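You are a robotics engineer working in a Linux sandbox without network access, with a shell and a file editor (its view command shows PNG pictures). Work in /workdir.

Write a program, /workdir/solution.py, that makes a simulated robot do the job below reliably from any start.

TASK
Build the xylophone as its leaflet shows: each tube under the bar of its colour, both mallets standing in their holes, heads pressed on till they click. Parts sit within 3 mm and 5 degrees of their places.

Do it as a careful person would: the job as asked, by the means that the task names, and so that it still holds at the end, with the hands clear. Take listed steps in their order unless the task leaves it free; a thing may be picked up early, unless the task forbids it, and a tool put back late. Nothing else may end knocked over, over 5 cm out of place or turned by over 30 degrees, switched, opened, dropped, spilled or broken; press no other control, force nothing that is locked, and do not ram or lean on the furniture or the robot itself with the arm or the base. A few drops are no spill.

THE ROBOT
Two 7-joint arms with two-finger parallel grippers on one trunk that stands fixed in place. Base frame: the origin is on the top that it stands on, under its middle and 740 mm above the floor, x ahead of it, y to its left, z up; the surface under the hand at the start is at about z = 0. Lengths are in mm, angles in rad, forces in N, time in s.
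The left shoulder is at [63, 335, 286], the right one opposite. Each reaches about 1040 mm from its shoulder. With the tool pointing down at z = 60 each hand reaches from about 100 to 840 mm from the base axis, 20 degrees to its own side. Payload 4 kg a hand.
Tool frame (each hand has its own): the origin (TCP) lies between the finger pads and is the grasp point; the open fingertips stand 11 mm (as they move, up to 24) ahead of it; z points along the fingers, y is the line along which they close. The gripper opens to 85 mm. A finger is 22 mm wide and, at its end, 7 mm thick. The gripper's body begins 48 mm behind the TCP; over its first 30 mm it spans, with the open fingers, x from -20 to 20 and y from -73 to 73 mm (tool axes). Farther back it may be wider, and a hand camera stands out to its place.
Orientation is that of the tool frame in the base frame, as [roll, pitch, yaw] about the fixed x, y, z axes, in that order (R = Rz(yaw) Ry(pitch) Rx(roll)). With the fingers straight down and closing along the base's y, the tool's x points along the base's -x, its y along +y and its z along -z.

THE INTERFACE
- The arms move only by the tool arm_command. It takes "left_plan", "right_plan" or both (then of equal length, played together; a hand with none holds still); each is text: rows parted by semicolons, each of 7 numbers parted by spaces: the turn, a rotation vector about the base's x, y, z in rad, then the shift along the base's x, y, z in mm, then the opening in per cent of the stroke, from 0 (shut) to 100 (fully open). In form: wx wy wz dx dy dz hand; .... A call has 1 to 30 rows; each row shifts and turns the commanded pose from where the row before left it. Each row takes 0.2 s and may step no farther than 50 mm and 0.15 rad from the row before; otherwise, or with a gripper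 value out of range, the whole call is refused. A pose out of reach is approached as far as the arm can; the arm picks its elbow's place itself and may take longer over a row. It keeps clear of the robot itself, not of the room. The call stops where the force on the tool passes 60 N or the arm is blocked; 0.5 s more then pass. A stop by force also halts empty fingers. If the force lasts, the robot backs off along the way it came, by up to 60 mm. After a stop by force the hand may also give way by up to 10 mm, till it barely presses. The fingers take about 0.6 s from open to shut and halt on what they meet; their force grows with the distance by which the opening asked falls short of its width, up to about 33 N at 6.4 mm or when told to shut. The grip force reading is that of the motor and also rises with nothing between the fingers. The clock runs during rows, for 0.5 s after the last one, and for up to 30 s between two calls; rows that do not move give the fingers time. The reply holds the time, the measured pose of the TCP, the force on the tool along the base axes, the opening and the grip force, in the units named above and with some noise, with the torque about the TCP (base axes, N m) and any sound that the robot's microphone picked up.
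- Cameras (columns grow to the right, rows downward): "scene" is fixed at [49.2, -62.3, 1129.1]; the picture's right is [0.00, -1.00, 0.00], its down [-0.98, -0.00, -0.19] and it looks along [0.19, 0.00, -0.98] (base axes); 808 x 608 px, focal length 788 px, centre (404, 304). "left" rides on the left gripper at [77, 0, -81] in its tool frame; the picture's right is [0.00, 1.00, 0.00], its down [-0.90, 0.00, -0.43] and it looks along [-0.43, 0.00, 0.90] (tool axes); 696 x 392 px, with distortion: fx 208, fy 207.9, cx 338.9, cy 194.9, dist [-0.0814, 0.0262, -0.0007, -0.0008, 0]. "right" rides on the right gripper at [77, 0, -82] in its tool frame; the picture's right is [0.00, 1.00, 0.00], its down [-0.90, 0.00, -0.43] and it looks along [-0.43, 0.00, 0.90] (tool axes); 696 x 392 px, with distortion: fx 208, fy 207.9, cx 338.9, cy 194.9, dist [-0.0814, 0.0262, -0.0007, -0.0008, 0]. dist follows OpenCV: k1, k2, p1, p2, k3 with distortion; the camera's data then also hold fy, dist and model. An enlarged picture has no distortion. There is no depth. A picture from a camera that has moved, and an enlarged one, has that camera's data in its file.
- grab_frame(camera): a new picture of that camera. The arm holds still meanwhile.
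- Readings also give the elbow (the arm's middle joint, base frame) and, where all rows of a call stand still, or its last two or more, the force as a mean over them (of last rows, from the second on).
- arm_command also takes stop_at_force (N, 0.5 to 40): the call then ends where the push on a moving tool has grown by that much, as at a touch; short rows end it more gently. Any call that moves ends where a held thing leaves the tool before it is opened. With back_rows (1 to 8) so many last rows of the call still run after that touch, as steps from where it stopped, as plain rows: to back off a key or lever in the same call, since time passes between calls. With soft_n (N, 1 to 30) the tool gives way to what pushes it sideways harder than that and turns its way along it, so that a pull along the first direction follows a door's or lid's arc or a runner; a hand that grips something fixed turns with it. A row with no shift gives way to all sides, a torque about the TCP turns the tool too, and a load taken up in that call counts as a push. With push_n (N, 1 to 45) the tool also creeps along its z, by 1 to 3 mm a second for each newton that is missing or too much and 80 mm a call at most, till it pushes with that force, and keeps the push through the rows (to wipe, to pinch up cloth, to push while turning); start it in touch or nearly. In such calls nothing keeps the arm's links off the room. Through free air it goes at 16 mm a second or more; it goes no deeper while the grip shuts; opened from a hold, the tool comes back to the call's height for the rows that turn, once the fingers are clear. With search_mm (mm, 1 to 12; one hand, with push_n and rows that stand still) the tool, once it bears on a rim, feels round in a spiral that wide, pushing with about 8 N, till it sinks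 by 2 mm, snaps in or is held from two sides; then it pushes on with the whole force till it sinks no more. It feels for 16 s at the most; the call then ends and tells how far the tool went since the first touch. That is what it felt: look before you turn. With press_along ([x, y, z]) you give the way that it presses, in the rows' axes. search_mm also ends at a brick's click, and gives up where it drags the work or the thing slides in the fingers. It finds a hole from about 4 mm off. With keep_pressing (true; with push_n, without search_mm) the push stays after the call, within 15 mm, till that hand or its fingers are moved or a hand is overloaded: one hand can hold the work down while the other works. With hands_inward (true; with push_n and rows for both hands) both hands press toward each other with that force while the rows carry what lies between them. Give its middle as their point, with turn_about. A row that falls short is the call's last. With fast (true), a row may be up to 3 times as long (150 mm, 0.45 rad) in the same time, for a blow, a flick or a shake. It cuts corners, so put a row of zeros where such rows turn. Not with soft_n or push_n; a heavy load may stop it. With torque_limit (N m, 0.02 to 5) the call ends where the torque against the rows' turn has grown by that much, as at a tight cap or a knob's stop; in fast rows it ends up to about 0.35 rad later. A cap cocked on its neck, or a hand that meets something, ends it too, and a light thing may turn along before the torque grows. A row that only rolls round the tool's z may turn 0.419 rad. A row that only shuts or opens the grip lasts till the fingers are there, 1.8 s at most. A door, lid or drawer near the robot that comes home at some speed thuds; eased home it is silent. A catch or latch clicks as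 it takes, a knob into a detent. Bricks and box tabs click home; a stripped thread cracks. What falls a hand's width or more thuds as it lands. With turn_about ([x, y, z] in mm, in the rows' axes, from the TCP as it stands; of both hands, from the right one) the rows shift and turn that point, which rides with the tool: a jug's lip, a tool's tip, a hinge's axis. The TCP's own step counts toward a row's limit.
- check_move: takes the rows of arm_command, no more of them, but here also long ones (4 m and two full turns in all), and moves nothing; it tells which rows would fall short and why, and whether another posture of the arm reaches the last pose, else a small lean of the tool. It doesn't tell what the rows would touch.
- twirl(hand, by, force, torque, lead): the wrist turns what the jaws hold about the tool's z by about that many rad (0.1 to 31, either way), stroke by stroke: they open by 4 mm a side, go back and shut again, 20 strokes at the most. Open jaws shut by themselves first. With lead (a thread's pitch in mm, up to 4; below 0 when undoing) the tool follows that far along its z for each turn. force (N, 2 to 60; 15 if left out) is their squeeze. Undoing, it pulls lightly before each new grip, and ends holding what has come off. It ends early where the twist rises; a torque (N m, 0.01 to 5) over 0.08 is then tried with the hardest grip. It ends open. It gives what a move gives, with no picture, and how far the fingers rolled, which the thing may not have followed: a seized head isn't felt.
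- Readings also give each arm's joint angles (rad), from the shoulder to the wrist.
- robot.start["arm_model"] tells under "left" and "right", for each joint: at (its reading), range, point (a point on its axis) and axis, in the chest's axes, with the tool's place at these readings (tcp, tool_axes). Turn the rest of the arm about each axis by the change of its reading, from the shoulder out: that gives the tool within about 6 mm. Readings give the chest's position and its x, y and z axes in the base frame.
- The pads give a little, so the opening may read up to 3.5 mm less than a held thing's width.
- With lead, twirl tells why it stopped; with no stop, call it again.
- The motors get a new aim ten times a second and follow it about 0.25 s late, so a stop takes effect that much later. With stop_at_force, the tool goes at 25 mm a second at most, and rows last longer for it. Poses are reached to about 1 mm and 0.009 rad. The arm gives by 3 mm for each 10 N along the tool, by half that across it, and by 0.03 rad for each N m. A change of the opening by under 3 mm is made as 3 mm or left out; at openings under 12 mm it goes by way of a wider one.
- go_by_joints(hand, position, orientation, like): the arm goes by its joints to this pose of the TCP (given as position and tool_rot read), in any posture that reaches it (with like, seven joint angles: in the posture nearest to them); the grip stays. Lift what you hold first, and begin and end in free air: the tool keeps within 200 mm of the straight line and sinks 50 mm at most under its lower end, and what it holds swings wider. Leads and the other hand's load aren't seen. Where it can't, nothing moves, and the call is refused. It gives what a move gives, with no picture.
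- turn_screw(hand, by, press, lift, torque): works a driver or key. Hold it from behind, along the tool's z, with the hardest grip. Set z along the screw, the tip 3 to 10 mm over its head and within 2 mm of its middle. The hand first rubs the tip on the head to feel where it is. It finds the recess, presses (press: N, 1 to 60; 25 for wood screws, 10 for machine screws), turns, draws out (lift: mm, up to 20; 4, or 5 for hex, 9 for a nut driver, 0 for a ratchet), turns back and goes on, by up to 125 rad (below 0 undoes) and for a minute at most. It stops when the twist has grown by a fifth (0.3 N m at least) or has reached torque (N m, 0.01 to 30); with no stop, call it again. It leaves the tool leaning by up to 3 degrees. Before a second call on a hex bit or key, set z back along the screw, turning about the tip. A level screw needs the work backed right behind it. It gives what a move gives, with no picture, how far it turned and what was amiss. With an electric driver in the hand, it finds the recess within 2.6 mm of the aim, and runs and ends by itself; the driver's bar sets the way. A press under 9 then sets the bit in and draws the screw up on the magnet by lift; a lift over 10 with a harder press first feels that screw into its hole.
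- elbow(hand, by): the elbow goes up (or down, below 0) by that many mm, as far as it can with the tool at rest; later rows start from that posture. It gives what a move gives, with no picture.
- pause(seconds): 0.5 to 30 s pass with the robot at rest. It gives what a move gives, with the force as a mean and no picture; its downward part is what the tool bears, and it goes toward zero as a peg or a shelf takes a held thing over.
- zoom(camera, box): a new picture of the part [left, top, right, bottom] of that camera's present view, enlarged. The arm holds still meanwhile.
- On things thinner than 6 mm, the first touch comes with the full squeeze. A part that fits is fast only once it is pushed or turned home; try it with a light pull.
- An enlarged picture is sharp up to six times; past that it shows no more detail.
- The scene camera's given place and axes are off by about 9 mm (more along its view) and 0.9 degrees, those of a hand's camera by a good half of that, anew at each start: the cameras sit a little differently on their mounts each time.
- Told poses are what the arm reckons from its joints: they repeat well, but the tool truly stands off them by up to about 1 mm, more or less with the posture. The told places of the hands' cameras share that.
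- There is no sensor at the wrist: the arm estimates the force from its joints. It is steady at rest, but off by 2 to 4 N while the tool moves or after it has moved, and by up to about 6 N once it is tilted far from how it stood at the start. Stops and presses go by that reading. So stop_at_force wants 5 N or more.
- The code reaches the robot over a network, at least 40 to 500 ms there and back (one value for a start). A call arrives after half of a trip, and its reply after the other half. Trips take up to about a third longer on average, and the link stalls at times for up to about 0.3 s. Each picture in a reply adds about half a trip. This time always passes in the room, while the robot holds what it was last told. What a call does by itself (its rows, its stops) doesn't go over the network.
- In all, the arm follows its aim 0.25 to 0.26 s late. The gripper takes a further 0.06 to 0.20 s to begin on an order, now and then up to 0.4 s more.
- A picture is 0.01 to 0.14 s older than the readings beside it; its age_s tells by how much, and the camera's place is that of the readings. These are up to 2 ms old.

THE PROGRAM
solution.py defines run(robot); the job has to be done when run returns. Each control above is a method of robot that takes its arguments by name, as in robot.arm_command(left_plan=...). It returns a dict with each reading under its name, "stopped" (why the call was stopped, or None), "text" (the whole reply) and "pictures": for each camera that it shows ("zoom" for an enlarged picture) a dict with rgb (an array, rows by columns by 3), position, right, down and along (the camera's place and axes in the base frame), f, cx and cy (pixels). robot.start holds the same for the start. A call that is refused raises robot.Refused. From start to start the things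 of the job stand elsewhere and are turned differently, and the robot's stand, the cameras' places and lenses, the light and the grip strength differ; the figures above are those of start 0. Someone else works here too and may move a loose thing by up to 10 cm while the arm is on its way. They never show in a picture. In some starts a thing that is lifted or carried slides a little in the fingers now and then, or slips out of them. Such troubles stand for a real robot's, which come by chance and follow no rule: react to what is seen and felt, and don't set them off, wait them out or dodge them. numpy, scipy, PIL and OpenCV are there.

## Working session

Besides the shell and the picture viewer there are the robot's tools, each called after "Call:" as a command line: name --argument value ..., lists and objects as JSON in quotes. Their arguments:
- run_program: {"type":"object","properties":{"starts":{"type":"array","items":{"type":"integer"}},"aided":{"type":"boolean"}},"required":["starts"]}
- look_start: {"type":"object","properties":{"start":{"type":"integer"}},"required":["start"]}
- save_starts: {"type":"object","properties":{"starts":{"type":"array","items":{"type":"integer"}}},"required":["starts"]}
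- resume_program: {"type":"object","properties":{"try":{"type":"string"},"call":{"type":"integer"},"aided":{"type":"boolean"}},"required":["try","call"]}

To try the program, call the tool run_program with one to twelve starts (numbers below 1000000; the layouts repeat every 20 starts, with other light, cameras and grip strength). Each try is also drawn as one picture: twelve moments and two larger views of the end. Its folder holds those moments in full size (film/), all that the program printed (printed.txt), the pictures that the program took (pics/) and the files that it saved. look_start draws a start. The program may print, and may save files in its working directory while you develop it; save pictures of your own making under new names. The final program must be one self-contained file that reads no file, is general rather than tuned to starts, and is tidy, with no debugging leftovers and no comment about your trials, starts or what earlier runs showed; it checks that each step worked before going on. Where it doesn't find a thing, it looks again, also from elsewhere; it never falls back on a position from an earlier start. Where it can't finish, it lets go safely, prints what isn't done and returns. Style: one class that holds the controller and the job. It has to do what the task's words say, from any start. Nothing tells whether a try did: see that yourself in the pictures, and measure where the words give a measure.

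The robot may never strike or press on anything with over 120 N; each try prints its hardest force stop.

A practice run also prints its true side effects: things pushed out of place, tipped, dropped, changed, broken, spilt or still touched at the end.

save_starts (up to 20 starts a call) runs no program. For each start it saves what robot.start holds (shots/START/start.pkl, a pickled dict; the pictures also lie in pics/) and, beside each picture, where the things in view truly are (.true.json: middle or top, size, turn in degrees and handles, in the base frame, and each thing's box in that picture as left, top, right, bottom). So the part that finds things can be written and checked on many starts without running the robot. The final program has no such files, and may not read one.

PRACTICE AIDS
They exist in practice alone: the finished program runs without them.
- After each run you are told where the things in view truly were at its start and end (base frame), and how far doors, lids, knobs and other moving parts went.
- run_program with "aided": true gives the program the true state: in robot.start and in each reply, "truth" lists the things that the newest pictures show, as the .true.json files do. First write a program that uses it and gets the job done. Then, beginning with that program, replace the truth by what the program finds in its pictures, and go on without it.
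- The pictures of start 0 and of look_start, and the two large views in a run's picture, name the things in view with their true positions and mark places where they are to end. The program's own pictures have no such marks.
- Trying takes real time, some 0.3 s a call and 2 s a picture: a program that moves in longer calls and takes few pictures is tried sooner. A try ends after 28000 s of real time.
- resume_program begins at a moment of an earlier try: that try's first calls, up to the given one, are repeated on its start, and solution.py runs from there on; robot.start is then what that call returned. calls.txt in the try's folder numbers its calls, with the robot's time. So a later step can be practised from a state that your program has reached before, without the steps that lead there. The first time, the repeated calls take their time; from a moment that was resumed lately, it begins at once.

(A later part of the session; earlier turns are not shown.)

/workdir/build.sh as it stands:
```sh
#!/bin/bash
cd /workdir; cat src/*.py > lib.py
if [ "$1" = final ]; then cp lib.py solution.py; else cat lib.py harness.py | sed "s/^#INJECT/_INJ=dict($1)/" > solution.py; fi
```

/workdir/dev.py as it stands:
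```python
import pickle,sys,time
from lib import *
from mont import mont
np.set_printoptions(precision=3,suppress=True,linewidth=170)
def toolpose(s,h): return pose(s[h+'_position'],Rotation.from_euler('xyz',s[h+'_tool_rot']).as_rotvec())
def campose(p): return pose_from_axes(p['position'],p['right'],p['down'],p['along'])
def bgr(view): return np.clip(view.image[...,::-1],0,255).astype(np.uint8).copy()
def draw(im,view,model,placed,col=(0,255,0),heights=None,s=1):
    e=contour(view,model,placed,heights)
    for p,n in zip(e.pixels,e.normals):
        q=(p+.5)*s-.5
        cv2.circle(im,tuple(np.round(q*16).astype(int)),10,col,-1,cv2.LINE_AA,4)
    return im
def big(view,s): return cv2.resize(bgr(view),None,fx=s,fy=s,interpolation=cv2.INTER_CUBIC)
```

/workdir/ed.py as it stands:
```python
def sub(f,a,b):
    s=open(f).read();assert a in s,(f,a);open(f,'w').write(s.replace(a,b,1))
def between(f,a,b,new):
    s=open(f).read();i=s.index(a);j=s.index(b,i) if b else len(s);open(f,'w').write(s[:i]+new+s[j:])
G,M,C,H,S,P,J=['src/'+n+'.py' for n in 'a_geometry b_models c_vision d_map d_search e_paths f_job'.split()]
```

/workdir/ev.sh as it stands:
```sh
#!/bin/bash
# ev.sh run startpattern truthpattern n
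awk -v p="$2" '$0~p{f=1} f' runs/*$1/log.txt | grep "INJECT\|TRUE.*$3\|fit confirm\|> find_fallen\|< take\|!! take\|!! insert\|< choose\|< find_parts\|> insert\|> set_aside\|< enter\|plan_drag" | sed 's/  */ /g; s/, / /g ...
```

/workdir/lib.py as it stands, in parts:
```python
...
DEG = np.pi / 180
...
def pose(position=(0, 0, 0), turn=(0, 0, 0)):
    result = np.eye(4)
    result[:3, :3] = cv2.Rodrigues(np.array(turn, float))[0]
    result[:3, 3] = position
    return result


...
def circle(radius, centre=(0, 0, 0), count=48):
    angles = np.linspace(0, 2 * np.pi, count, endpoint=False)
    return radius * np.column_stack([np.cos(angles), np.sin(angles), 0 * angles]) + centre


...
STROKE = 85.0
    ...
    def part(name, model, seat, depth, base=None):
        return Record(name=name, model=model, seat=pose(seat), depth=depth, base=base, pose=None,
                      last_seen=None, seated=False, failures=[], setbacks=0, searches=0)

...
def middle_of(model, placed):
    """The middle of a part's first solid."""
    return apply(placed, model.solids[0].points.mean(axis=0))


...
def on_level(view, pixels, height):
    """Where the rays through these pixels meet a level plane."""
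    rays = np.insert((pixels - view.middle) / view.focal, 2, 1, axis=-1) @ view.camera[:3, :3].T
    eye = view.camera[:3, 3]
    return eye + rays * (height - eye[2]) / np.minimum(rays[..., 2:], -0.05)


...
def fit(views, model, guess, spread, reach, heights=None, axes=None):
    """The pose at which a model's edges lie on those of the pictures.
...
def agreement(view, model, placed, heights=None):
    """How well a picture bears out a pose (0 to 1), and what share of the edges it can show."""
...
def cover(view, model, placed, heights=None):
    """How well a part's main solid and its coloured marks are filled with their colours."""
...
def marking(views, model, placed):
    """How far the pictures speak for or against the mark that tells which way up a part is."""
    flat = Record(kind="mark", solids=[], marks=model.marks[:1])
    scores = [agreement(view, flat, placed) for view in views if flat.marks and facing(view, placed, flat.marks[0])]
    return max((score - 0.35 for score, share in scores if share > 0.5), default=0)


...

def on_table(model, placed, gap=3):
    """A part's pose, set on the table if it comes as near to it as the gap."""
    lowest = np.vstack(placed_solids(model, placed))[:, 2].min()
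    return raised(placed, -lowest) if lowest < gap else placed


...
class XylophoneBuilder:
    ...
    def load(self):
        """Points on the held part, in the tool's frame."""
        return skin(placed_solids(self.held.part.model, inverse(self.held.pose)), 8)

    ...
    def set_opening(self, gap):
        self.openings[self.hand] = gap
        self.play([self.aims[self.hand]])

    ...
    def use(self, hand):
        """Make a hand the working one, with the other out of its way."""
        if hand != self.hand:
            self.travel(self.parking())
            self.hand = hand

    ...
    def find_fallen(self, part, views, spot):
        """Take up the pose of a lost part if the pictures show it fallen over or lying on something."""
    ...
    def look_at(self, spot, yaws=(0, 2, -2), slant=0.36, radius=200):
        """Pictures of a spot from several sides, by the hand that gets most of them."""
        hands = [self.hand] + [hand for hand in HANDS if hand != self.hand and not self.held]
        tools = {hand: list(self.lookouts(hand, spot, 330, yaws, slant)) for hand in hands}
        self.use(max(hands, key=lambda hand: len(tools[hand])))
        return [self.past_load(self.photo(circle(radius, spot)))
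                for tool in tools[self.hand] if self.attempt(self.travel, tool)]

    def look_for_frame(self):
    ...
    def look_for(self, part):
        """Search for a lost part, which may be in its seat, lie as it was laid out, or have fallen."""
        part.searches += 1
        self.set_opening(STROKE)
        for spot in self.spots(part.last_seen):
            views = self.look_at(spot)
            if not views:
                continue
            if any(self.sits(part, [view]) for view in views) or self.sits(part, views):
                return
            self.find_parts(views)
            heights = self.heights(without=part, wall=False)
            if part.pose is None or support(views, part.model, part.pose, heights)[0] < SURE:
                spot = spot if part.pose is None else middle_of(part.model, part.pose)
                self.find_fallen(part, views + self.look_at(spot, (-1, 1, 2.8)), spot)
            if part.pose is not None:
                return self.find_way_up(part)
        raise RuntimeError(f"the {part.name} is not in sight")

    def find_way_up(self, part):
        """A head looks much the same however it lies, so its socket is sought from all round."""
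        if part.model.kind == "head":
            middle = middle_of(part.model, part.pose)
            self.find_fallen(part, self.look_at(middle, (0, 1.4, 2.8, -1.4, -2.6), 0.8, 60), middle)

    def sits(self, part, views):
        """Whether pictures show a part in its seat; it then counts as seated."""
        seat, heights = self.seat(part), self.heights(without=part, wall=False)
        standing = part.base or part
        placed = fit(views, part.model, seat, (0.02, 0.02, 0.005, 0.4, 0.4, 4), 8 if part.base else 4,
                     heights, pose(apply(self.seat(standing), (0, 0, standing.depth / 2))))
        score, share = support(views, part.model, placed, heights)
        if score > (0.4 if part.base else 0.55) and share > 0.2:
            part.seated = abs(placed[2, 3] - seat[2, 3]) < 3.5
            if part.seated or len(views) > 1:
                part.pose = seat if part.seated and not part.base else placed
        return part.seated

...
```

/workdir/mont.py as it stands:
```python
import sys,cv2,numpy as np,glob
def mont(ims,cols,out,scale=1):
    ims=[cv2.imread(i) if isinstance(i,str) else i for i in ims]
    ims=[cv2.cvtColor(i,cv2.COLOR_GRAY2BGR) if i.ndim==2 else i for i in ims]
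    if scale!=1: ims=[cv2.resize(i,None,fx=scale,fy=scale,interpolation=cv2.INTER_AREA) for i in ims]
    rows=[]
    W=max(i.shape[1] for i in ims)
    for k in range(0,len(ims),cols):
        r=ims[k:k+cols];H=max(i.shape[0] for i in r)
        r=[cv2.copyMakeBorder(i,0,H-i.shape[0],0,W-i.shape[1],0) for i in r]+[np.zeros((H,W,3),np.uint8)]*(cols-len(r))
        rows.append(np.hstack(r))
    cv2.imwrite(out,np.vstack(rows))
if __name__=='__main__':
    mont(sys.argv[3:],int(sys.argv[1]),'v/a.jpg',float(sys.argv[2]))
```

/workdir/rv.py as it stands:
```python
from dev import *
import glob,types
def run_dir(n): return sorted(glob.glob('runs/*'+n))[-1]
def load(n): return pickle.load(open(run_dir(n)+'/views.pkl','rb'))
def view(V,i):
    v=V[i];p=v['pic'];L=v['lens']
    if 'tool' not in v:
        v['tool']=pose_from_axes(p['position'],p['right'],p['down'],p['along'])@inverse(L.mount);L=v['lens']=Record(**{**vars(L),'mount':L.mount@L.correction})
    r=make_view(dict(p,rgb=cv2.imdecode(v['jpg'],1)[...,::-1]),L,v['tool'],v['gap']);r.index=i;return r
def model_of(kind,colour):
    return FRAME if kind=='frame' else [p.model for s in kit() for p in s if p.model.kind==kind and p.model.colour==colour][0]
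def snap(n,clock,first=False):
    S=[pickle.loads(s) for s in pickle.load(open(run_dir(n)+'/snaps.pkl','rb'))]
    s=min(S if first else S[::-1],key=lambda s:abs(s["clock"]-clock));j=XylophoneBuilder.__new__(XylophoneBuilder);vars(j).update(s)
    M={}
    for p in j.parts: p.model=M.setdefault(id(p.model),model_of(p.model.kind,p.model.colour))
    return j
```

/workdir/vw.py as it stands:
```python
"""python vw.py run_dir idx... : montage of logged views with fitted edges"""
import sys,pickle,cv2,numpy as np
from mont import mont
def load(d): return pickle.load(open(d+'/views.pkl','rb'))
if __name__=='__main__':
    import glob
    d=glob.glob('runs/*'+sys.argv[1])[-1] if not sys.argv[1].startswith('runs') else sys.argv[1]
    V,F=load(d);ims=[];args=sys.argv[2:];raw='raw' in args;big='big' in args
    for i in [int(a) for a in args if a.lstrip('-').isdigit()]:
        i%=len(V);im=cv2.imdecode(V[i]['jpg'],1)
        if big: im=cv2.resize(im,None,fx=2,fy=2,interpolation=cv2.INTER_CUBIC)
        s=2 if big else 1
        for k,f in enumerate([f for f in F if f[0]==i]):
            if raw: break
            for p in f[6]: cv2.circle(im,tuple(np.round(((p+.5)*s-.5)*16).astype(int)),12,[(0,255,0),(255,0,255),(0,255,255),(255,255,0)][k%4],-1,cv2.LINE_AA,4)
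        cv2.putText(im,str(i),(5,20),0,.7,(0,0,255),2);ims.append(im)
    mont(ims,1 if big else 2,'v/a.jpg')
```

Call:
run_program --starts '[287,288,289,290,291,292]' --aided true

```text
start 287: the program ran to its end; ended at 1618 s after 804 calls; force stops 0; side effects: none; picture: runs/029_start287/film.png
truly, at the start (base frame, mm): red resonator tube middle [376.0, -258.0, 37.0], turned -170.0 degrees; red-dot bar middle [438.0, 239.0, 6.0], turned -90.0 degrees; orange resonator tube middle [193.0, -420.0, 33.0], turned -157.0 degrees; orange-dot bar middle [151.0, -65.0, 6.0], turned 127.0 degrees; yellow resonator tube middle [142.0, -205.0, 29.0], turned 12.0 degrees; yellow-dot bar middle [450.0, 364.0, 6.0], turned -92.0 degrees; green resonator tube middle [300.0, -272.0, 24.0], turned 161.0 degrees; green-dot bar middle [258.0, 127.0, 6.0], turned -73.0 degrees; blue resonator tube middle [576.0, -337.0, 21.0], turned 102.0 degrees; blue-dot bar middle [237.0, 261.0, 6.0], turned -90.0 degrees; mallet stick middle [339.0, -373.0, 19.0], turned -76.0 degrees; mallet stick middle [350.0, -420.0, 19.0], turned -77.0 degrees; mallet head middle [212.0, -192.0, 12.0], turned 59.0 degrees; mallet head middle [221.0, -291.0, 12.0], turned -43.0 degrees; stick rest middle [344.0, -396.0, 10.0], turned -76.0 degrees; xylophone leaflet middle [535.0, -77.0, 133.0], turned -84.0 degrees
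truly, at the end (base frame, mm): red resonator tube middle [328.0, 45.0, 51.0], turned -136.0 degrees; red-dot bar middle [329.0, 45.0, 100.0], turned -90.0 degrees; orange resonator tube middle [328.0, 3.0, 55.0], turned -46.0 degrees; orange-dot bar middle [329.0, 3.0, 100.0], turned -90.0 degrees; yellow resonator tube middle [328.0, -39.0, 59.0], turned 1.0 degrees; yellow-dot bar middle [329.0, -40.0, 100.0], turned -90.0 degrees; green resonator tube middle [329.0, -81.0, 64.0], turned 104.0 degrees; green-dot bar middle [327.0, -82.0, 100.0], turned -90.0 degrees; blue resonator tube middle [328.0, -123.0, 67.0], turned -180.0 degrees; blue-dot bar middle [328.0, -122.0, 100.0], turned -90.0 degrees; mallet stick middle [361.0, -175.0, 116.0], turned 161.0 degrees; mallet stick middle [297.0, -174.0, 116.0], turned 154.0 degrees; mallet head middle [360.0, -175.0, 199.0], turned -30.0 degrees; mallet head middle [426.0, -468.0, 12.0], turned -167.0 degrees; brown pizza-style box front wall middle [195.0, -650.0, 2.0], turned to -0.0 degrees (shut 90.0, open 0.0); brown pizza-style box wall top middle [195.0, -620.0, 2.0], turned to -0.0 degrees (shut 90.0, open 0.0)
truly, parts that move: brown pizza-style box front wall turns from 90 (shut) to 0 (open) degrees: -0 at the start, -0 to -0 on the way, -0 at the end; brown pizza-style box wall top turns from 90 (shut) to 0 (open) degrees: -0 at the start, -0 to -0 on the way, -0 at the end; brown pizza-style box left front ear turns from 90 (shut) to 0 (open) degrees: -0 at the start, -0 to -0 on the way, -0 at the end; brown pizza-style box inner wall turns from 90 (shut) to 0 (open) degrees: -0 at the start, -0 to -0 on the way, -0 at the end; brown pizza-style box right front ear turns from 90 (shut) to 0 (open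) degrees: -0 at the start, -0 to -0 on the way, -0 at the end
Setback: the second head slipped out.
Setback: the second head slipped out.
Setback: the second head is not where it was.
Setback: the second head slipped out.
Setback: the second head slipped out.
Setback: the second head is not where it was.
Setback: the second head is not where it was.
Setback: the second head is not where it was.
Setback: the second head is not where it was.
Setback: the second head is not where it was.
Not in place: second head.

start 288: the program ran to its end; ended at 3996 s after 1790 calls; force stops 0; side effects: none; picture: runs/029_start288/film.png
truly, at the start (base frame, mm): red resonator tube middle [201.0, -675.0, 37.0], turned -89.0 degrees; red-dot bar middle [384.0, -7.0, 6.0], turned -88.0 degrees; orange resonator tube middle [393.0, -512.0, 33.0], turned 81.0 degrees; orange-dot bar middle [219.0, -128.0, 6.0], turned 98.0 degrees; yellow resonator tube middle [267.0, -499.0, 29.0], turned -160.0 degrees; yellow-dot bar middle [357.0, 128.0, 6.0], turned -87.0 degrees; green resonator tube middle [173.0, -265.0, 24.0], turned -142.0 degrees; green-dot bar middle [353.0, -60.0, 6.0], turned -87.0 degrees; blue resonator tube middle [318.0, -715.0, 21.0], turned 59.0 degrees; blue-dot bar middle [349.0, 61.0, 6.0], turned -89.0 degrees; mallet stick middle [357.0, -602.0, 19.0], turned -79.0 degrees; mallet stick middle [366.0, -649.0, 19.0], turned -80.0 degrees; mallet head middle [449.0, -707.0, 12.0], turned -100.0 degrees; mallet head middle [230.0, -599.0, 12.0], turned 44.0 degrees; xylophone frame middle [328.0, -310.0, 57.0], turned -90.0 degrees; xylophone leaflet middle [582.0, -309.0, 133.0], turned -90.0 degrees
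truly, at the end (base frame, mm): red resonator tube middle [329.0, -205.0, 51.0], turned 45.0 degrees; red-dot bar middle [384.0, -7.0, 6.0], turned -88.0 degrees; orange resonator tube middle [328.0, -247.0, 55.0], turned 168.0 degrees; orange-dot bar middle [219.0, -128.0, 6.0], turned 98.0 degrees; yellow resonator tube middle [328.0, -289.0, 59.0], turned -98.0 degrees; yellow-dot bar middle [357.0, 128.0, 6.0], turned -87.0 degrees; green resonator tube middle [280.0, -300.0, 23.0], turned -91.0 degrees; green-dot bar middle [353.0, -60.0, 6.0], turned -87.0 degrees; blue resonator tube middle [329.0, -373.0, 67.0], turned 105.0 degrees; blue-dot bar middle [349.0, 61.0, 6.0], turned -89.0 degrees; mallet stick middle [357.0, -602.0, 19.0], turned -79.0 degrees; mallet stick middle [366.0, -649.0, 19.0], turned -80.0 degrees; mallet head middle [449.0, -707.0, 12.0], turned -100.0 degrees; mallet head middle [230.0, -599.0, 12.0], turned 44.0 degrees; brown pizza-style box inner wall middle [195.0, -841.0, 2.0], turned to -0.0 degrees (shut 90.0, open 0.0); stick rest middle [361.0, -625.0, 10.0], turned -79.0 degrees
truly, parts that move: brown pizza-style box inner wall turns from 90 (shut) to 0 (open) degrees: -0 at the start, -0 to -0 on the way, -0 at the end; brown pizza-style box left front ear turns from 90 (shut) to 0 (open) degrees: -0 at the start, -0 to -0 on the way, -0 at the end; brown pizza-style box wall top turns from 90 (shut) to 0 (open) degrees: -0 at the start, -0 to -0 on the way, -0 at the end
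Setback: the green tube slipped out.
Setback: the green tube is not where it was.
Setback: the green tube is not where it was.
Setback: the green tube is not in sight.
Setback: the green tube is not in sight.
Setback: the green tube is not where it was.
Setback: the green tube is not in sight.
Setback: the green tube is not where it was.
Setback: the green tube is not in sight.
Setback: the green tube is not in sight.
Not in place: green tube, blue bar, green bar, yellow bar, orange bar, red bar, first stick, second stick, first head, second head.

start 289: the program ran to its end; ended at 935 s after 561 calls; force stops 0; side effects: none; picture: runs/029_start289/film.png
truly, at the start (base frame, mm): red resonator tube middle [603.0, -374.0, 37.0], turned -6.0 degrees; red-dot bar middle [298.0, 192.0, 6.0], turned -84.0 degrees; orange resonator tube middle [165.0, -371.0, 33.0], turned 152.0 degrees; orange-dot bar middle [159.0, -22.0, 6.0], turned 1.0 degrees; yellow resonator tube middle [421.0, -333.0, 29.0], turned -3.0 degrees; yellow-dot bar middle [486.0, 319.0, 6.0], turned -93.0 degrees; green resonator tube middle [241.0, -73.0, 24.0], turned 29.0 degrees; green-dot bar middle [375.0, 85.0, 6.0], turned -109.0 degrees; blue resonator tube middle [267.0, -313.0, 21.0], turned -92.0 degrees; blue-dot bar middle [394.0, 265.0, 6.0], turned -86.0 degrees; mallet stick middle [428.0, -429.0, 19.0], turned -76.0 degrees; mallet stick middle [441.0, -476.0, 19.0], turned -76.0 degrees; mallet head middle [168.0, -245.0, 12.0], turned 31.0 degrees; mallet head middle [331.0, -333.0, 12.0], turned 117.0 degrees; stick rest middle [434.0, -453.0, 10.0], turned -76.0 degrees; xylophone leaflet middle [615.0, -112.0, 133.0], turned -91.0 degrees
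truly, at the end (base frame, mm): red resonator tube middle [378.0, -5.0, 51.0], turned 132.0 degrees; red-dot bar middle [379.0, -5.0, 100.0], turned -90.0 degrees; orange resonator tube middle [377.0, -46.0, 55.0], turned -105.0 degrees; orange-dot bar middle [379.0, -47.0, 100.0], turned 90.0 degrees; yellow resonator tube middle [379.0, -89.0, 59.0], turned 26.0 degrees; yellow-dot bar middle [379.0, -89.0, 100.0], turned -90.0 degrees; green resonator tube middle [378.0, -131.0, 64.0], turned 16.0 degrees; green-dot bar middle [378.0, -131.0, 100.0], turned -90.0 degrees; blue resonator tube middle [378.0, -173.0, 67.0], turned 0.0 degrees; blue-dot bar middle [379.0, -173.0, 100.0], turned 90.0 degrees; mallet stick middle [411.0, -225.0, 116.0], turned 163.0 degrees; mallet stick middle [346.0, -226.0, 116.0], turned -26.0 degrees; mallet head middle [411.0, -225.0, 200.0], turned -18.0 degrees; mallet head middle [346.0, -226.0, 200.0], turned 162.0 degrees; brown pizza-style box right front ear middle [127.0, -701.0, 2.0], turned to -0.0 degrees (shut 90.0, open 0.0); brown pizza-style box inner wall middle [245.0, -641.0, 2.0], turned to -0.0 degrees (shut 90.0, open 0.0)
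truly, parts that move: brown pizza-style box right front ear turns from 90 (shut) to 0 (open) degrees: -0 at the start, -0 to -0 on the way, -0 at the end; brown pizza-style box inner wall turns from 90 (shut) to 0 (open) degrees: -0 at the start, -0 to -0 on the way, -0 at the end; brown pizza-style box left front ear turns from 90 (shut) to 0 (open) degrees: -0 at the start, -0 to -0 on the way, -0 at the end
Setback: the green tube is not where it was.
Setback: the second stick slipped out.
Setback: there is no grip on the second stick.
Setback: there is no grip on the second stick.
Setback: the first head slipped out.
The xylophone is built.

start 290: the program ran to its end; ended at 1194 s after 649 calls; force stops 0; side effects: none; picture: runs/029_start290/film.png
truly, at the start (base frame, mm): red resonator tube middle [551.0, -389.0, 37.0], turned -80.0 degrees; red-dot bar middle [398.0, 287.0, 6.0], turned -93.0 degrees; orange resonator tube middle [453.0, -203.0, 33.0], turned 138.0 degrees; orange-dot bar middle [363.0, 178.0, 6.0], turned -84.0 degrees; yellow resonator tube middle [476.0, -117.0, 29.0], turned 105.0 degrees; yellow-dot bar middle [195.0, 255.0, 6.0], turned -107.0 degrees; green resonator tube middle [381.0, -194.0, 24.0], turned 165.0 degrees; green-dot bar middle [397.0, 232.0, 6.0], turned -91.0 degrees; blue resonator tube middle [312.0, -186.0, 21.0], turned 81.0 degrees; blue-dot bar middle [474.0, 385.0, 6.0], turned 83.0 degrees; mallet stick middle [408.0, -326.0, 19.0], turned -90.0 degrees; mallet stick middle [408.0, -374.0, 19.0], turned -90.0 degrees; mallet head middle [200.0, -53.0, 12.0], turned -30.0 degrees; mallet head middle [551.0, -269.0, 12.0], turned 163.0 degrees; stick rest middle [408.0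, -350.0, 10.0], turned -90.0 degrees; xylophone frame middle [378.0, -10.0, 57.0], turned -90.0 degrees
truly, at the end (base frame, mm): red resonator tube middle [378.0, 95.0, 51.0], turned -18.0 degrees; red-dot bar middle [379.0, 95.0, 100.0], turned -90.0 degrees; orange resonator tube middle [379.0, 53.0, 55.0], turned 135.0 degrees; orange-dot bar middle [379.0, 53.0, 100.0], turned -90.0 degrees; yellow resonator tube middle [378.0, 11.0, 59.0], turned 89.0 degrees; yellow-dot bar middle [379.0, 11.0, 100.0], turned -90.0 degrees; green resonator tube middle [378.0, -31.0, 64.0], turned 1.0 degrees; green-dot bar middle [378.0, -31.0, 100.0], turned -90.0 degrees; blue resonator tube middle [378.0, -72.0, 67.0], turned 138.0 degrees; blue-dot bar middle [379.0, -73.0, 100.0], turned 90.0 degrees; mallet stick middle [410.0, -125.0, 116.0], turned 85.0 degrees; mallet stick middle [346.0, -125.0, 116.0], turned 175.0 degrees; mallet head middle [410.0, -125.0, 199.0], turned -150.0 degrees; mallet head middle [346.0, -125.0, 199.0], turned 117.0 degrees; brown pizza-style box right front ear middle [127.0, -601.0, 2.0], turned to -0.0 degrees (shut 90.0, open 0.0); brown pizza-style box right side middle [127.0, -703.0, 2.0], turned to 0.0 degrees (shut 90.0, open 0.0)
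truly, parts that move: brown pizza-style box right front ear turns from 90 (shut) to 0 (open) degrees: -0 at the start, -0 to -0 on the way, -0 at the end; brown pizza-style box right side turns from 90 (shut) to 0 (open) degrees: 0 at the start, 0 to 0 on the way, 0 at the end; brown pizza-style box left front ear turns from 90 (shut) to 0 (open) degrees: -0 at the start, -0 to -0 on the way, -0 at the end; brown pizza-style box front wall turns from 90 (shut) to 0 (open) degrees: -0 at the start, -0 to -0 on the way, -0 at the end; brown pizza-style box wall top turns from 90 (shut) to 0 (open) degrees: -0 at the start, -0 to -0 on the way, -0 at the end; brown pizza-style box inner wall turns from 90 (shut) to 0 (open) degrees: -0 at the start, -0 to -0 on the way, -0 at the end
Setback: the green tube slipped out.
Setback: the second stick slipped out.
Setback: the first head slipped out.
The xylophone is built.

start 291: the program ran to its end; ended at 740 s after 450 calls; force stops 0; side effects: none; picture: runs/029_start291/film.png
truly, at the start (base frame, mm): red resonator tube middle [416.0, -562.0, 37.0], turned 70.0 degrees; red-dot bar middle [433.0, -58.0, 6.0], turned -92.0 degrees; orange resonator tube middle [224.0, -474.0, 33.0], turned 17.0 degrees; orange-dot bar middle [331.0, -183.0, 6.0], turned -86.0 degrees; yellow resonator tube middle [145.0, -550.0, 29.0], turned 117.0 degrees; yellow-dot bar middle [295.0, 65.0, 6.0], turned -89.0 degrees; green resonator tube middle [244.0, -704.0, 24.0], turned 77.0 degrees; green-dot bar middle [342.0, -107.0, 6.0], turned -92.0 degrees; blue resonator tube middle [506.0, -722.0, 21.0], turned -171.0 degrees; blue-dot bar middle [354.0, 7.0, 6.0], turned -86.0 degrees; mallet stick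 middle [369.0, -669.0, 19.0], turned -89.0 degrees; mallet stick middle [370.0, -718.0, 19.0], turned -89.0 degrees; mallet head middle [294.0, -545.0, 12.0], turned 176.0 degrees; mallet head middle [343.0, -580.0, 12.0], turned 131.0 degrees; brown pizza-style box inner wall middle [195.0, -891.0, 2.0], turned to -0.0 degrees (shut 90.0, open 0.0); brown pizza-style box wall top middle [195.0, -920.0, 2.0], turned to -0.0 degrees (shut 90.0, open 0.0)
truly, at the end (base frame, mm): red resonator tube middle [328.0, -255.0, 51.0], turned 162.0 degrees; red-dot bar middle [329.0, -255.0, 100.0], turned -90.0 degrees; orange resonator tube middle [328.0, -297.0, 55.0], turned 93.0 degrees; orange-dot bar middle [329.0, -297.0, 100.0], turned 90.0 degrees; yellow resonator tube middle [329.0, -339.0, 59.0], turned 134.0 degrees; yellow-dot bar middle [329.0, -339.0, 100.0], turned -90.0 degrees; green resonator tube middle [328.0, -381.0, 64.0], turned 119.0 degrees; green-dot bar middle [328.0, -381.0, 100.0], turned -90.0 degrees; blue resonator tube middle [328.0, -423.0, 67.0], turned -143.0 degrees; blue-dot bar middle [328.0, -423.0, 100.0], turned -90.0 degrees; mallet stick middle [296.0, -475.0, 116.0], turned 25.0 degrees; mallet stick middle [360.0, -475.0, 116.0], turned 15.0 degrees; mallet head middle [296.0, -475.0, 199.0], turned -170.0 degrees; mallet head middle [361.0, -475.0, 199.0], turned -169.0 degrees
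truly, parts that move: brown pizza-style box inner wall turns from 90 (shut) to 0 (open) degrees: -0 at the start, -0 to -0 on the way, -0 at the end; brown pizza-style box wall top turns from 90 (shut) to 0 (open) degrees: -0 at the start, -0 to -0 on the way, -0 at the end; brown pizza-style box left front ear turns from 90 (shut) to 0 (open) degrees: -0 at the start, -0 to -0 on the way, -0 at the end
Setback: the first head slipped out.
The xylophone is built.

start 292: the program ran to its end; ended at 1609 s after 791 calls; force stops 0; side effects: none; picture: runs/029_start292/film.png
truly, at the start (base frame, mm): red resonator tube middle [183.0, -208.0, 37.0], turned 95.0 degrees; red-dot bar middle [329.0, 197.0, 6.0], turned 95.0 degrees; orange resonator tube middle [229.0, -439.0, 33.0], turned -84.0 degrees; orange-dot bar middle [341.0, 66.0, 6.0], turned -95.0 degrees; yellow resonator tube middle [191.0, -303.0, 29.0], turned -40.0 degrees; yellow-dot bar middle [451.0, 319.0, 6.0], turned -79.0 degrees; green resonator tube middle [250.0, -254.0, 24.0], turned -134.0 degrees; green-dot bar middle [365.0, 133.0, 6.0], turned -92.0 degrees; blue resonator tube middle [488.0, -295.0, 21.0], turned -96.0 degrees; blue-dot bar middle [398.0, 249.0, 6.0], turned -89.0 degrees; mallet stick middle [432.0, -427.0, 19.0], turned -83.0 degrees; mallet stick middle [439.0, -476.0, 19.0], turned -83.0 degrees; mallet head middle [241.0, -136.0, 12.0], turned 157.0 degrees; mallet head middle [420.0, -337.0, 12.0], turned -137.0 degrees; xylophone frame middle [378.0, -110.0, 57.0], turned -90.0 degrees; xylophone leaflet middle [627.0, -86.0, 133.0], turned -89.0 degrees
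truly, at the end (base frame, mm): red resonator tube middle [378.0, -4.0, 51.0], turned 107.0 degrees; red-dot bar middle [378.0, -4.0, 100.0], turned 90.0 degrees; orange resonator tube middle [378.0, -47.0, 55.0], turned -8.0 degrees; orange-dot bar middle [378.0, -47.0, 100.0], turned -90.0 degrees; yellow resonator tube middle [378.0, -89.0, 59.0], turned -15.0 degrees; yellow-dot bar middle [379.0, -90.0, 100.0], turned -90.0 degrees; green resonator tube middle [378.0, -131.0, 64.0], turned -119.0 degrees; green-dot bar middle [379.0, -132.0, 100.0], turned -90.0 degrees; blue resonator tube middle [377.0, -172.0, 67.0], turned -75.0 degrees; blue-dot bar middle [378.0, -172.0, 100.0], turned 91.0 degrees; mallet stick middle [347.0, -224.0, 116.0], turned -180.0 degrees; mallet stick middle [409.0, -224.0, 116.0], turned -28.0 degrees; mallet head middle [347.0, -224.0, 199.0], turned 38.0 degrees; mallet head middle [378.0, -199.0, 88.0], turned -128.0 degrees; brown pizza-style box right front ear middle [127.0, -701.0, 2.0], turned to -0.0 degrees (shut 90.0, open 0.0); brown pizza-style box inner wall middle [245.0, -641.0, 2.0], turned to -0.0 degrees (shut 90.0, open 0.0)
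truly, parts that move: brown pizza-style box right front ear turns from 90 (shut) to 0 (open) degrees: -0 at the start, -0 to -0 on the way, -0 at the end; brown pizza-style box inner wall turns from 90 (shut) to 0 (open) degrees: -0 at the start, -0 to -0 on the way, -0 at the end; brown pizza-style box left front ear turns from 90 (shut) to 0 (open) degrees: -0 at the start, -0 to -0 on the way, -0 at the end; brown pizza-style box wall top turns from 90 (shut) to 0 (open) degrees: -0 at the start, -0 to -0 on the way, -0 at the end
Setback: the yellow tube slipped out.
Setback: the first stick slipped out.
Setback: the first head slipped out.
Setback: there is no grip on the first head.
Setback: there is no grip on the first head.
Setback: there is no grip on the first head.
Setback: there is no grip on the first head.
Setback: there is no grip on the first head.
Setback: there is no grip on the first head.
Setback: there is no grip on the first head.
Setback: there is no grip on the first head.
Setback: there is no grip on the first head.
Not in place: first head.
```

```bash
cd /workdir; ./ev.sh 029_start287 "INJECT drop.*head" "head" 44 170 | grep -v "choose\|find_parts";  for r in 289 290 291; do ./ev.sh 029_start$r "INJECT drop.*head" "head" 3 150 | grep TRUE; done
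```

```text
 636.3 INJECT drop second head row 18
 643.0 !! insert ('the second head slipped out')
 649.7 TRUE mallet head [422.0 -475.0 12.0] 24.0 90
 684.8 > find_fallen second head [view100,view101,view102,view103,view104,view105] [ 250.2 -245.5 0. ]
 737.3 > find_fallen second head [view106,view107,view108,view109,view110,view111] [ 137.874 -195.162 0. ]
 789.5 > find_fallen second head [view112,view113,view114,view115,view116,view117] [ 457.874 -195.162 0. ]
 844.4 > find_fallen second head [view118,view119,view120,view121,view122,view123] [ 137.874 -460.162 0. ]
 918.4 > find_fallen second head [view127,view128,view129,view130,view131] [ 422.515 -475.686 11.249]
 946.3 fit confirm head view133 at [ 424.5 -474. -0.2] agree 0.56 1.00
 949.0 fit confirm head view134 at [ 424.1 -473.9 -0.3] agree 0.60 1.00
 955.4 !! take ('the second head slipped out')
 959.0 TRUE mallet head [425.0 -473.0 12.0] 20.0 90
1006.3 > find_fallen second head [view138,view139,view140,view141,view142] [ 425.244 -473.945 11.251]
1033.7 fit confirm head view144 at [ 426.9 -472.2 -0.6] agree 0.58 1.00
1036.2 fit confirm head view145 at [ 426.6 -471.9 -0.8] agree 0.55 1.00
1040.6 !! take ('the second head is not where it was')
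1087.0 > find_fallen second head [view149,view150,view151,view152,view153] [ 425.63 -472.841 11.25 ]
1116.2 fit confirm head view155 at [ 426.7 -472.1 -0.7] agree 0.60 1.00
1118.9 fit confirm head view156 at [ 426.6 -471.7 -0.9] agree 0.57 1.00
1124.9 !! take ('the second head slipped out')
1128.6 TRUE mallet head [424.0 -471.0 12.0] -163.0 90
1171.2 > find_fallen second head [view160,view161,view162,view163,view164] [ 424.442 -470.209 11.25 ]
1196.8 fit confirm head view166 at [ 425.8 -469.5 -0.3] agree 0.60 1.00
1199.1 fit confirm head view167 at [ 426.1 -469.9 -0.7] agree 0.56 1.00
1205.7 !! take ('the second head slipped out')
1209.2 TRUE mallet head [426.0 -468.0 12.0] -167.0 90
1250.6 > find_fallen second head [view171,view172,view173,view174,view175] [ 426.375 -468.87 11.251]
 766.5 TRUE mallet head [188.0 -243.0 12.0] 27.0 0
 829.7 TRUE mallet head [280.0 -145.0 12.0] -33.0 89
 587.6 TRUE mallet head [345.0 -517.0 12.0] 132.0 0
```

```bash
cd /workdir && ./ev.sh 029_start290 "INJECT drop.*head" "head" 30 170 | grep -v "choose\|find_parts"; cat > t45.py <<'EOF'
from rv import *
import lib
np.set_printoptions(precision=2,suppress=True,linewidth=200)
n=sys.argv[1];V,F=load(n);j=snap(n,float(sys.argv[2]));p=j.arg[0];p.pose=None;vs=[view(V,int(i)) for i in sys.argv[3:]]
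def show(m,p): return '%s axis %s'%(middle_of(m,p).round(0),p[:3,2].round(2))
_s=lib.support;seen=[]
def support(views,model,placed,heights):
    r=_s(views,model,placed,heights)
    if r[0]>.3 and not any(q[:3,2]@placed[:3,2]>.99 and abs(s-r[0])<.05 for q,s in seen):
        seen.append((placed,r[0]));print(show(model,placed),'%.2f'%r[0],'mark %.2f'%marking(views,model,placed),np.array([agreement(v,model,placed,heights)[0] for v in views]),np.array([cover(v,model,placed,heights) for v in views]))
    return r
lib.support=support
v=vs[0];spot=on_level(v,np.array([348.,196]),11)
j.find_fallen(p,vs,spot);print(p.pose is not None and show(p.model,p.pose))
EOF
python t45.py 029_start287 643 127 128 129 130 131; python vw.py 029_start287 127 128 129 130 131 raw
```

```text
 822.0 INJECT drop first head row 6
 826.2 !! insert ('the first head slipped out')
 829.7 TRUE mallet head [280.0 -145.0 12.0] -33.0 89
 859.1 > find_fallen first head [view121,view122,view123,view124,view125,view126] [ 277.782 -143.415 11.25 ]
 905.7 > find_fallen first head [view127,view128,view129,view130,view131] [ 279.992 -144.347 12.5 ]
 940.7 fit confirm head view133 at [ 551.1 -268.7 0.3] agree 0.73 1.00
 943.1 fit confirm head view134 at [ 551.1 -268.1 0.2] agree 0.69 1.00
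 946.1 < take {hand=right take={tool=<550.9 -268.7 33.1|75 0> width=25.00 gap=45.00} leave={tool=<346.0 -125.0 220.6|29 0> goal=<346.0 -125.0 187.5|0 57> drop=0}}
 946.1 > insert second head
 949.8 TRUE mallet head [345.0 -126.0 268.0] 118.0 0
 951.5 TRUE mallet head [345.0 -124.0 243.0] 117.0 0
 955.2 < enter True
 969.4 TRUE mallet head [346.0 -125.0 199.0] 117.0 1
1001.9 fit confirm head view138 at [ 273.9 -154.3 12.5] agree 0.61 1.00
1004.1 fit confirm head view139 at [ 273.2 -154.6 13. ] agree 0.96 1.00
1006.3 fit confirm head view140 at [ 273.1 -154.5 13.2] agree 0.94 1.00
1010.1 < take {hand=left take={tool=<275.2 -143.2 31.6|-123 14> width=25.00 gap=37.00} leave={tool=<450.1 339.8 32.3|0 0> goal=<460.1 339.8 12.5|0 57> drop=0}}
1010.1 > set_aside first head [<460.1 339.8 12.5|0 57>]
1029.2 TRUE mallet head [447.0 340.0 12.0] 90.0 90
1072.7 > find_fallen first head [view144,view145,view146,view147,view148] [447.294 340.771 11.25 ]
1108.6 fit confirm head view149 at [459.5 340.8 12.5] agree 0.62 1.00
1110.8 fit confirm head view150 at [459.2 340.7 12.8] agree 0.67 1.00
[ 421. -476.   12.] axis [-0.  0.  1.] 0.46 mark 0.00 [0.51 0.38 0.47 0.65 0.32] [0.82 0.71 0.73 0.88 0.82]
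[ 419. -477.   16.] axis [ 0.39 -0.92 -0.  ] 0.39 mark -0.30 [0.39 0.23 0.17 0.3  0.96] [0.85 0.82 0.77 0.88 0.85]
[ 419. -479.   18.] axis [-0.35  0.94  0.  ] 0.33 mark 0.00 [0.17 0.18 0.29 0.26 0.73] [0.81 0.78 0.62 0.84 0.86]
[ 422. -474.   14.] axis [ 0.4  -0.92 -0.  ] 0.32 mark -0.27 [0.5  0.3  0.19 0.49 0.12] [0.84 0.69 0.69 0.91 0.85]
[ 422. -478.   19.] axis [-0.58  0.81  0.  ] 0.34 mark 0.00 [0.37 0.19 0.23 0.61 0.31] [0.84 0.8  0.66 0.87 0.83]
[ 420. -475.   18.] axis [ 0.54 -0.84  0.  ] 0.31 mark -0.25 [0.33 0.28 0.17 0.44 0.36] [0.85 0.81 0.76 0.9  0.85]
[ 411. -480.   21.] axis [ 0.86  0.51 -0.  ] 0.30 mark 0.25 [0.15 0.42 0.2  0.28 0.55] [0.6  0.46 0.85 0.64 0.74]
[ 423. -475.   13.] axis [ 0.39 -0.92 -0.  ] 0.44 mark -0.26 [0.78 0.28 0.19 0.74 0.32] [0.81 0.71 0.72 0.88 0.86]
[ 425. -475.   13.] axis [-0.96 -0.27  0.  ] 0.32 mark 0.00 [0.48 0.23 0.15 0.4  0.36] [0.71 0.59 0.69 0.88 0.7 ]
[ 421. -476.   11.] axis [-0.  0.  1.]
```

View /workdir/v/a.jpg

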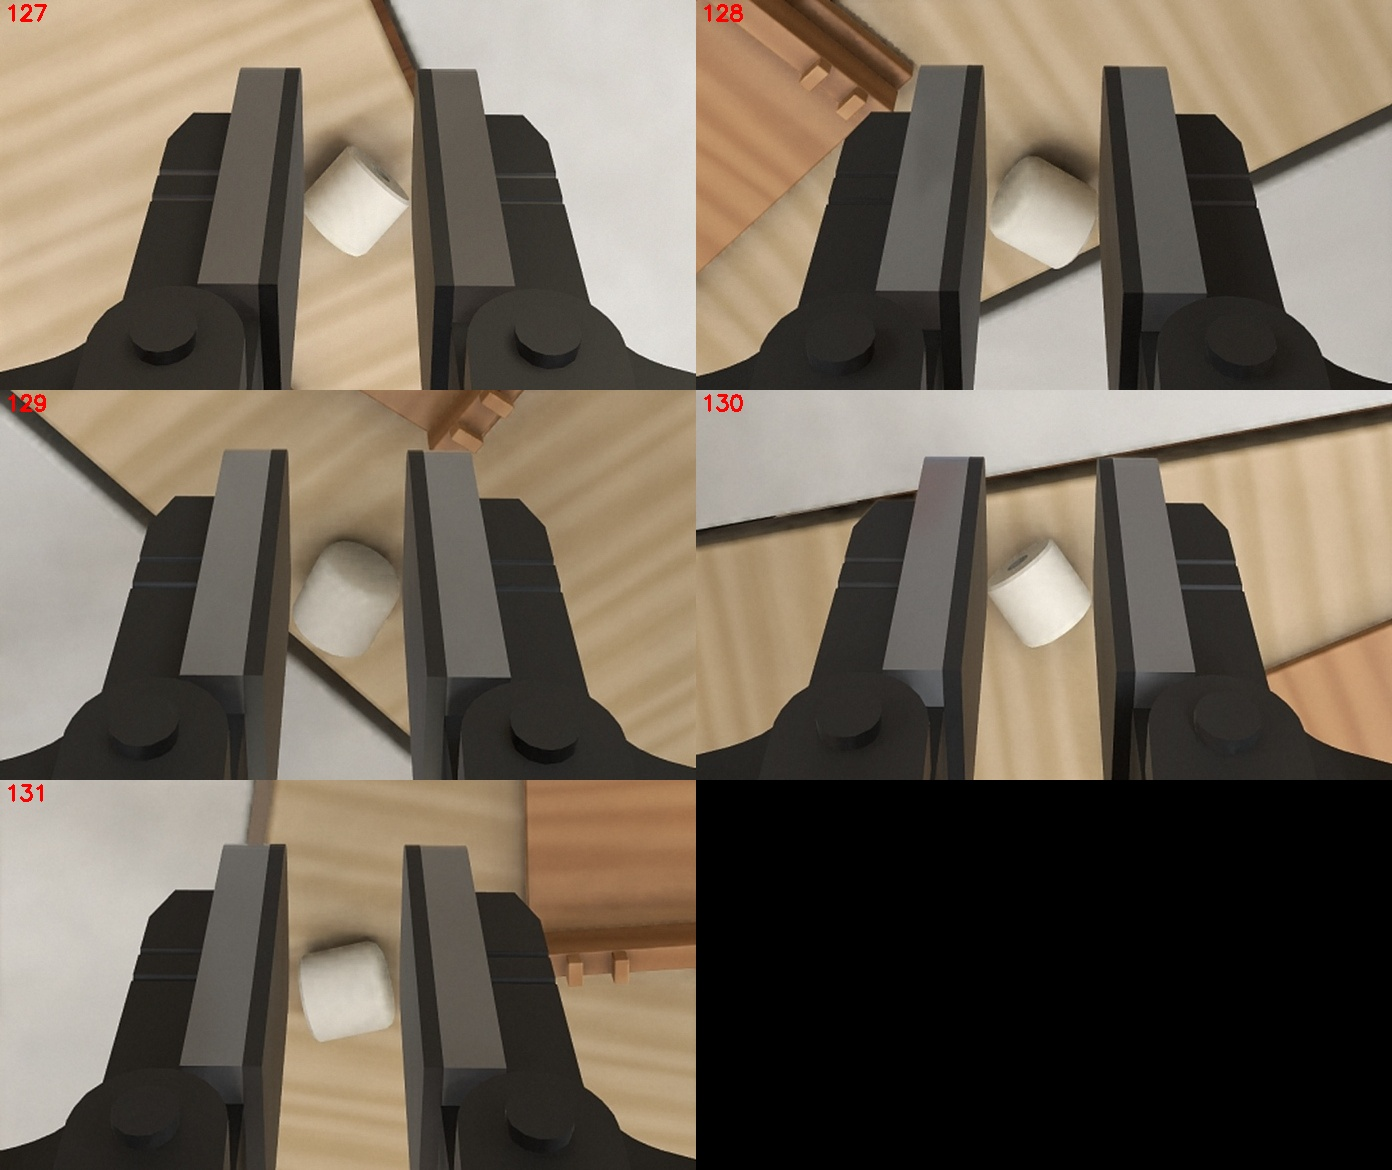

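```bash
cd /workdir && cat > p6.py <<'EOF'
from ed import *
sub(S,'def on_table','''def way_up(views, model, middle, heights):
    """The pose of a head with a known middle that the pictures, each by itself, bear out best."""
    found = []
    for turn in ((0, 0, 0), (180, 0, 0), *circle(90, count=24)):
        guess = pose(middle, np.multiply(turn, DEG)) @ pose(-middle_of(model, pose()))
        fits = [(view, fit([view], model, guess, (1e-4, 1e-4, 0.01, 3, 3, 2), 5, heights, pose(middle)))
                for view in views]
        scores, shares = np.transpose([agreement(view, model, placed, heights) for view, placed in fits])
        socket = max(marking([view], model, placed) for view, placed in fits)
        found.append((np.average(scores, weights=shares + 1e-6) + 0.35 * socket, guess))
    return max(found, key=lambda item: item[0])[1]


def on_table''')
between(J,'    def find_way_up','    def sits','''    def find_way_up(self, part):
        """A head looks much the same however it lies, so it is looked at from all round."""
        middle = middle_of(part.model, part.pose)
        views = part.base and self.look_at(middle, (0, 1.4, 2.8, -1.4, -2.6), 0.8, 60)
        if views:
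            heights = self.heights(without=part, wall=False)
            part.pose = on_table(part.model, way_up(views, part.model, middle, heights))

''')
sub(J,'''        self.use(max(hands, key=lambda hand: len(tools[hand])))
''','''        self.use(max(hands, key=lambda hand: len(tools[hand])))
        if not self.held:
            self.openings[self.hand] = STROKE
''')
sub(J,'''        part.searches += 1
        self.set_opening(STROKE)
''','''        part.searches += 1
''')
EOF
python p6.py && ./build.sh && cat > t46.py <<'EOF'
from rv import *
import lib,re
for n in sys.argv[1:]:
    V,F=load(n);true=None
    for l in open(run_dir(n)+'/log.txt'):
        m=re.search(r'TRUE mallet head \[(.*)\] (\S+) (\d+)',l)
        if m and float(m[1].split(',')[2])<100: true=m.groups()
        m=re.search(r'^ *(\S+) +> find_fallen (\S+ head) \[(.*?)\] \[(.*)\]',l)
        if m and m[3].count(',')<5:
            j=snap(n,float(m[1]));p=[q for q in j.parts if q.name==m[2]][0];vs=[view(V,int(i[4:])) for i in m[3].split(',')]
            H=j.heights(without=p,wall=False);mid=np.array(m[4].split(),float);t=time.time()
            R=[];_m=max
            def mx(x,**k):
                if k and isinstance(x,list): R[:]=sorted(x,key=lambda i:-i[0])
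                return _m(x,**k)
            lib.max=lambda *a,**k: mx(*a,**k) if len(a)==1 else _m(*a,**k)
            r=way_up(vs,p.model,mid,H)
            print(n,m[1],true,' | '.join('%.2f t%d y%d'%(s,np.degrees(np.arccos(q[2,2].clip(-1,1))),np.degrees(np.arctan2(q[1,2],q[0,2]))+90) for s,q in R[:4]),'up %.2f'%[s for s,q in R if q[2,2]>.99][0],'%.0fs'%(time.time()-t),flush=True)
EOF
(python t46.py 029_start287 > o1.txt & python t46.py 029_start290 029_start289 029_start291 028_start280 028_start281 028_start285; wait; cat o1.txt)
```

```text
029_start290 905.7 ('280.0, -145.0, 12.0', '-33.0', '89') 0.95 t90 y150 | 0.59 t90 y135 | 0.53 t90 y-30 | 0.53 t0 y90 up 0.53 1s
029_start290 1072.7 ('447.0, 340.0, 12.0', '90.0', '90') 1.01 t90 y270 | 0.58 t89 y-75 | 0.57 t0 y90 | 0.52 t90 y90 up 0.57 2s
029_start289 815.3 ('188.0, -243.0, 12.0', '27.0', '0') 0.82 t0 y90 | 0.37 t90 y270 | 0.35 t89 y-75 | 0.33 t90 y165 up 0.82 2s
029_start291 631.4 ('345.0, -517.0, 12.0', '132.0', '0') 0.85 t0 y90 | 0.36 t90 y-30 | 0.36 t89 y74 | 0.35 t89 y254 up 0.85 1s
028_start280 716.5 ('409.0, -270.0, 12.0', '-42.0', '0') 0.83 t0 y90 | 0.34 t90 y270 | 0.32 t90 y180 | 0.31 t89 y-75 up 0.83 2s
028_start281 934.5 ('484.0, -79.0, 12.0', '-136.0', '0') 0.88 t0 y90 | 0.42 t89 y254 | 0.41 t90 y119 | 0.38 t90 y60 up 0.88 2s
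028_start285 864.8 ('350.0, -185.0, 12.0', '49.0', '0') 0.85 t0 y90 | 0.33 t90 y239 | 0.33 t90 y-30 | 0.33 t90 y150 up 0.85 2s
029_start287 918.4 ('422.0, -475.0, 12.0', '24.0', '90') 0.63 t90 y209 | 0.58 t90 y29 | 0.55 t89 y195 | 0.52 t0 y90 up 0.52 2s
029_start287 1006.3 ('425.0, -473.0, 12.0', '20.0', '90') 0.76 t89 y195 | 0.55 t90 y15 | 0.54 t90 y209 | 0.54 t0 y90 up 0.54 2s
029_start287 1087.0 ('425.0, -473.0, 12.0', '20.0', '90') 0.82 t89 y195 | 0.57 t0 y90 | 0.56 t90 y209 | 0.55 t90 y15 up 0.57 2s
029_start287 1171.2 ('424.0, -471.0, 12.0', '-163.0', '90') 0.81 t89 y195 | 0.57 t0 y90 | 0.55 t90 y15 | 0.48 t90 y209 up 0.57 2s
029_start287 1250.6 ('426.0, -468.0, 12.0', '-167.0', '90') 0.83 t89 y195 | 0.59 t0 y90 | 0.55 t90 y15 | 0.47 t90 y180 up 0.59 2s
029_start287 1326.0 ('426.0, -468.0, 12.0', '-167.0', '90') 0.82 t89 y195 | 0.57 t0 y90 | 0.53 t90 y15 | 0.47 t90 y180 up 0.57 2s
029_start287 1408.4 ('426.0, -468.0, 12.0', '-167.0', '90') 0.79 t89 y195 | 0.59 t0 y90 | 0.53 t90 y15 | 0.42 t90 y180 up 0.59 2s
029_start287 1493.2 ('426.0, -468.0, 12.0', '-167.0', '90') 0.81 t89 y195 | 0.57 t0 y90 | 0.54 t90 y15 | 0.44 t90 y180 up 0.57 2s
029_start287 1579.5 ('426.0, -468.0, 12.0', '-167.0', '90') 0.81 t89 y195 | 0.57 t0 y90 | 0.54 t90 y15 | 0.41 t90 y180 up 0.57 2s
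```

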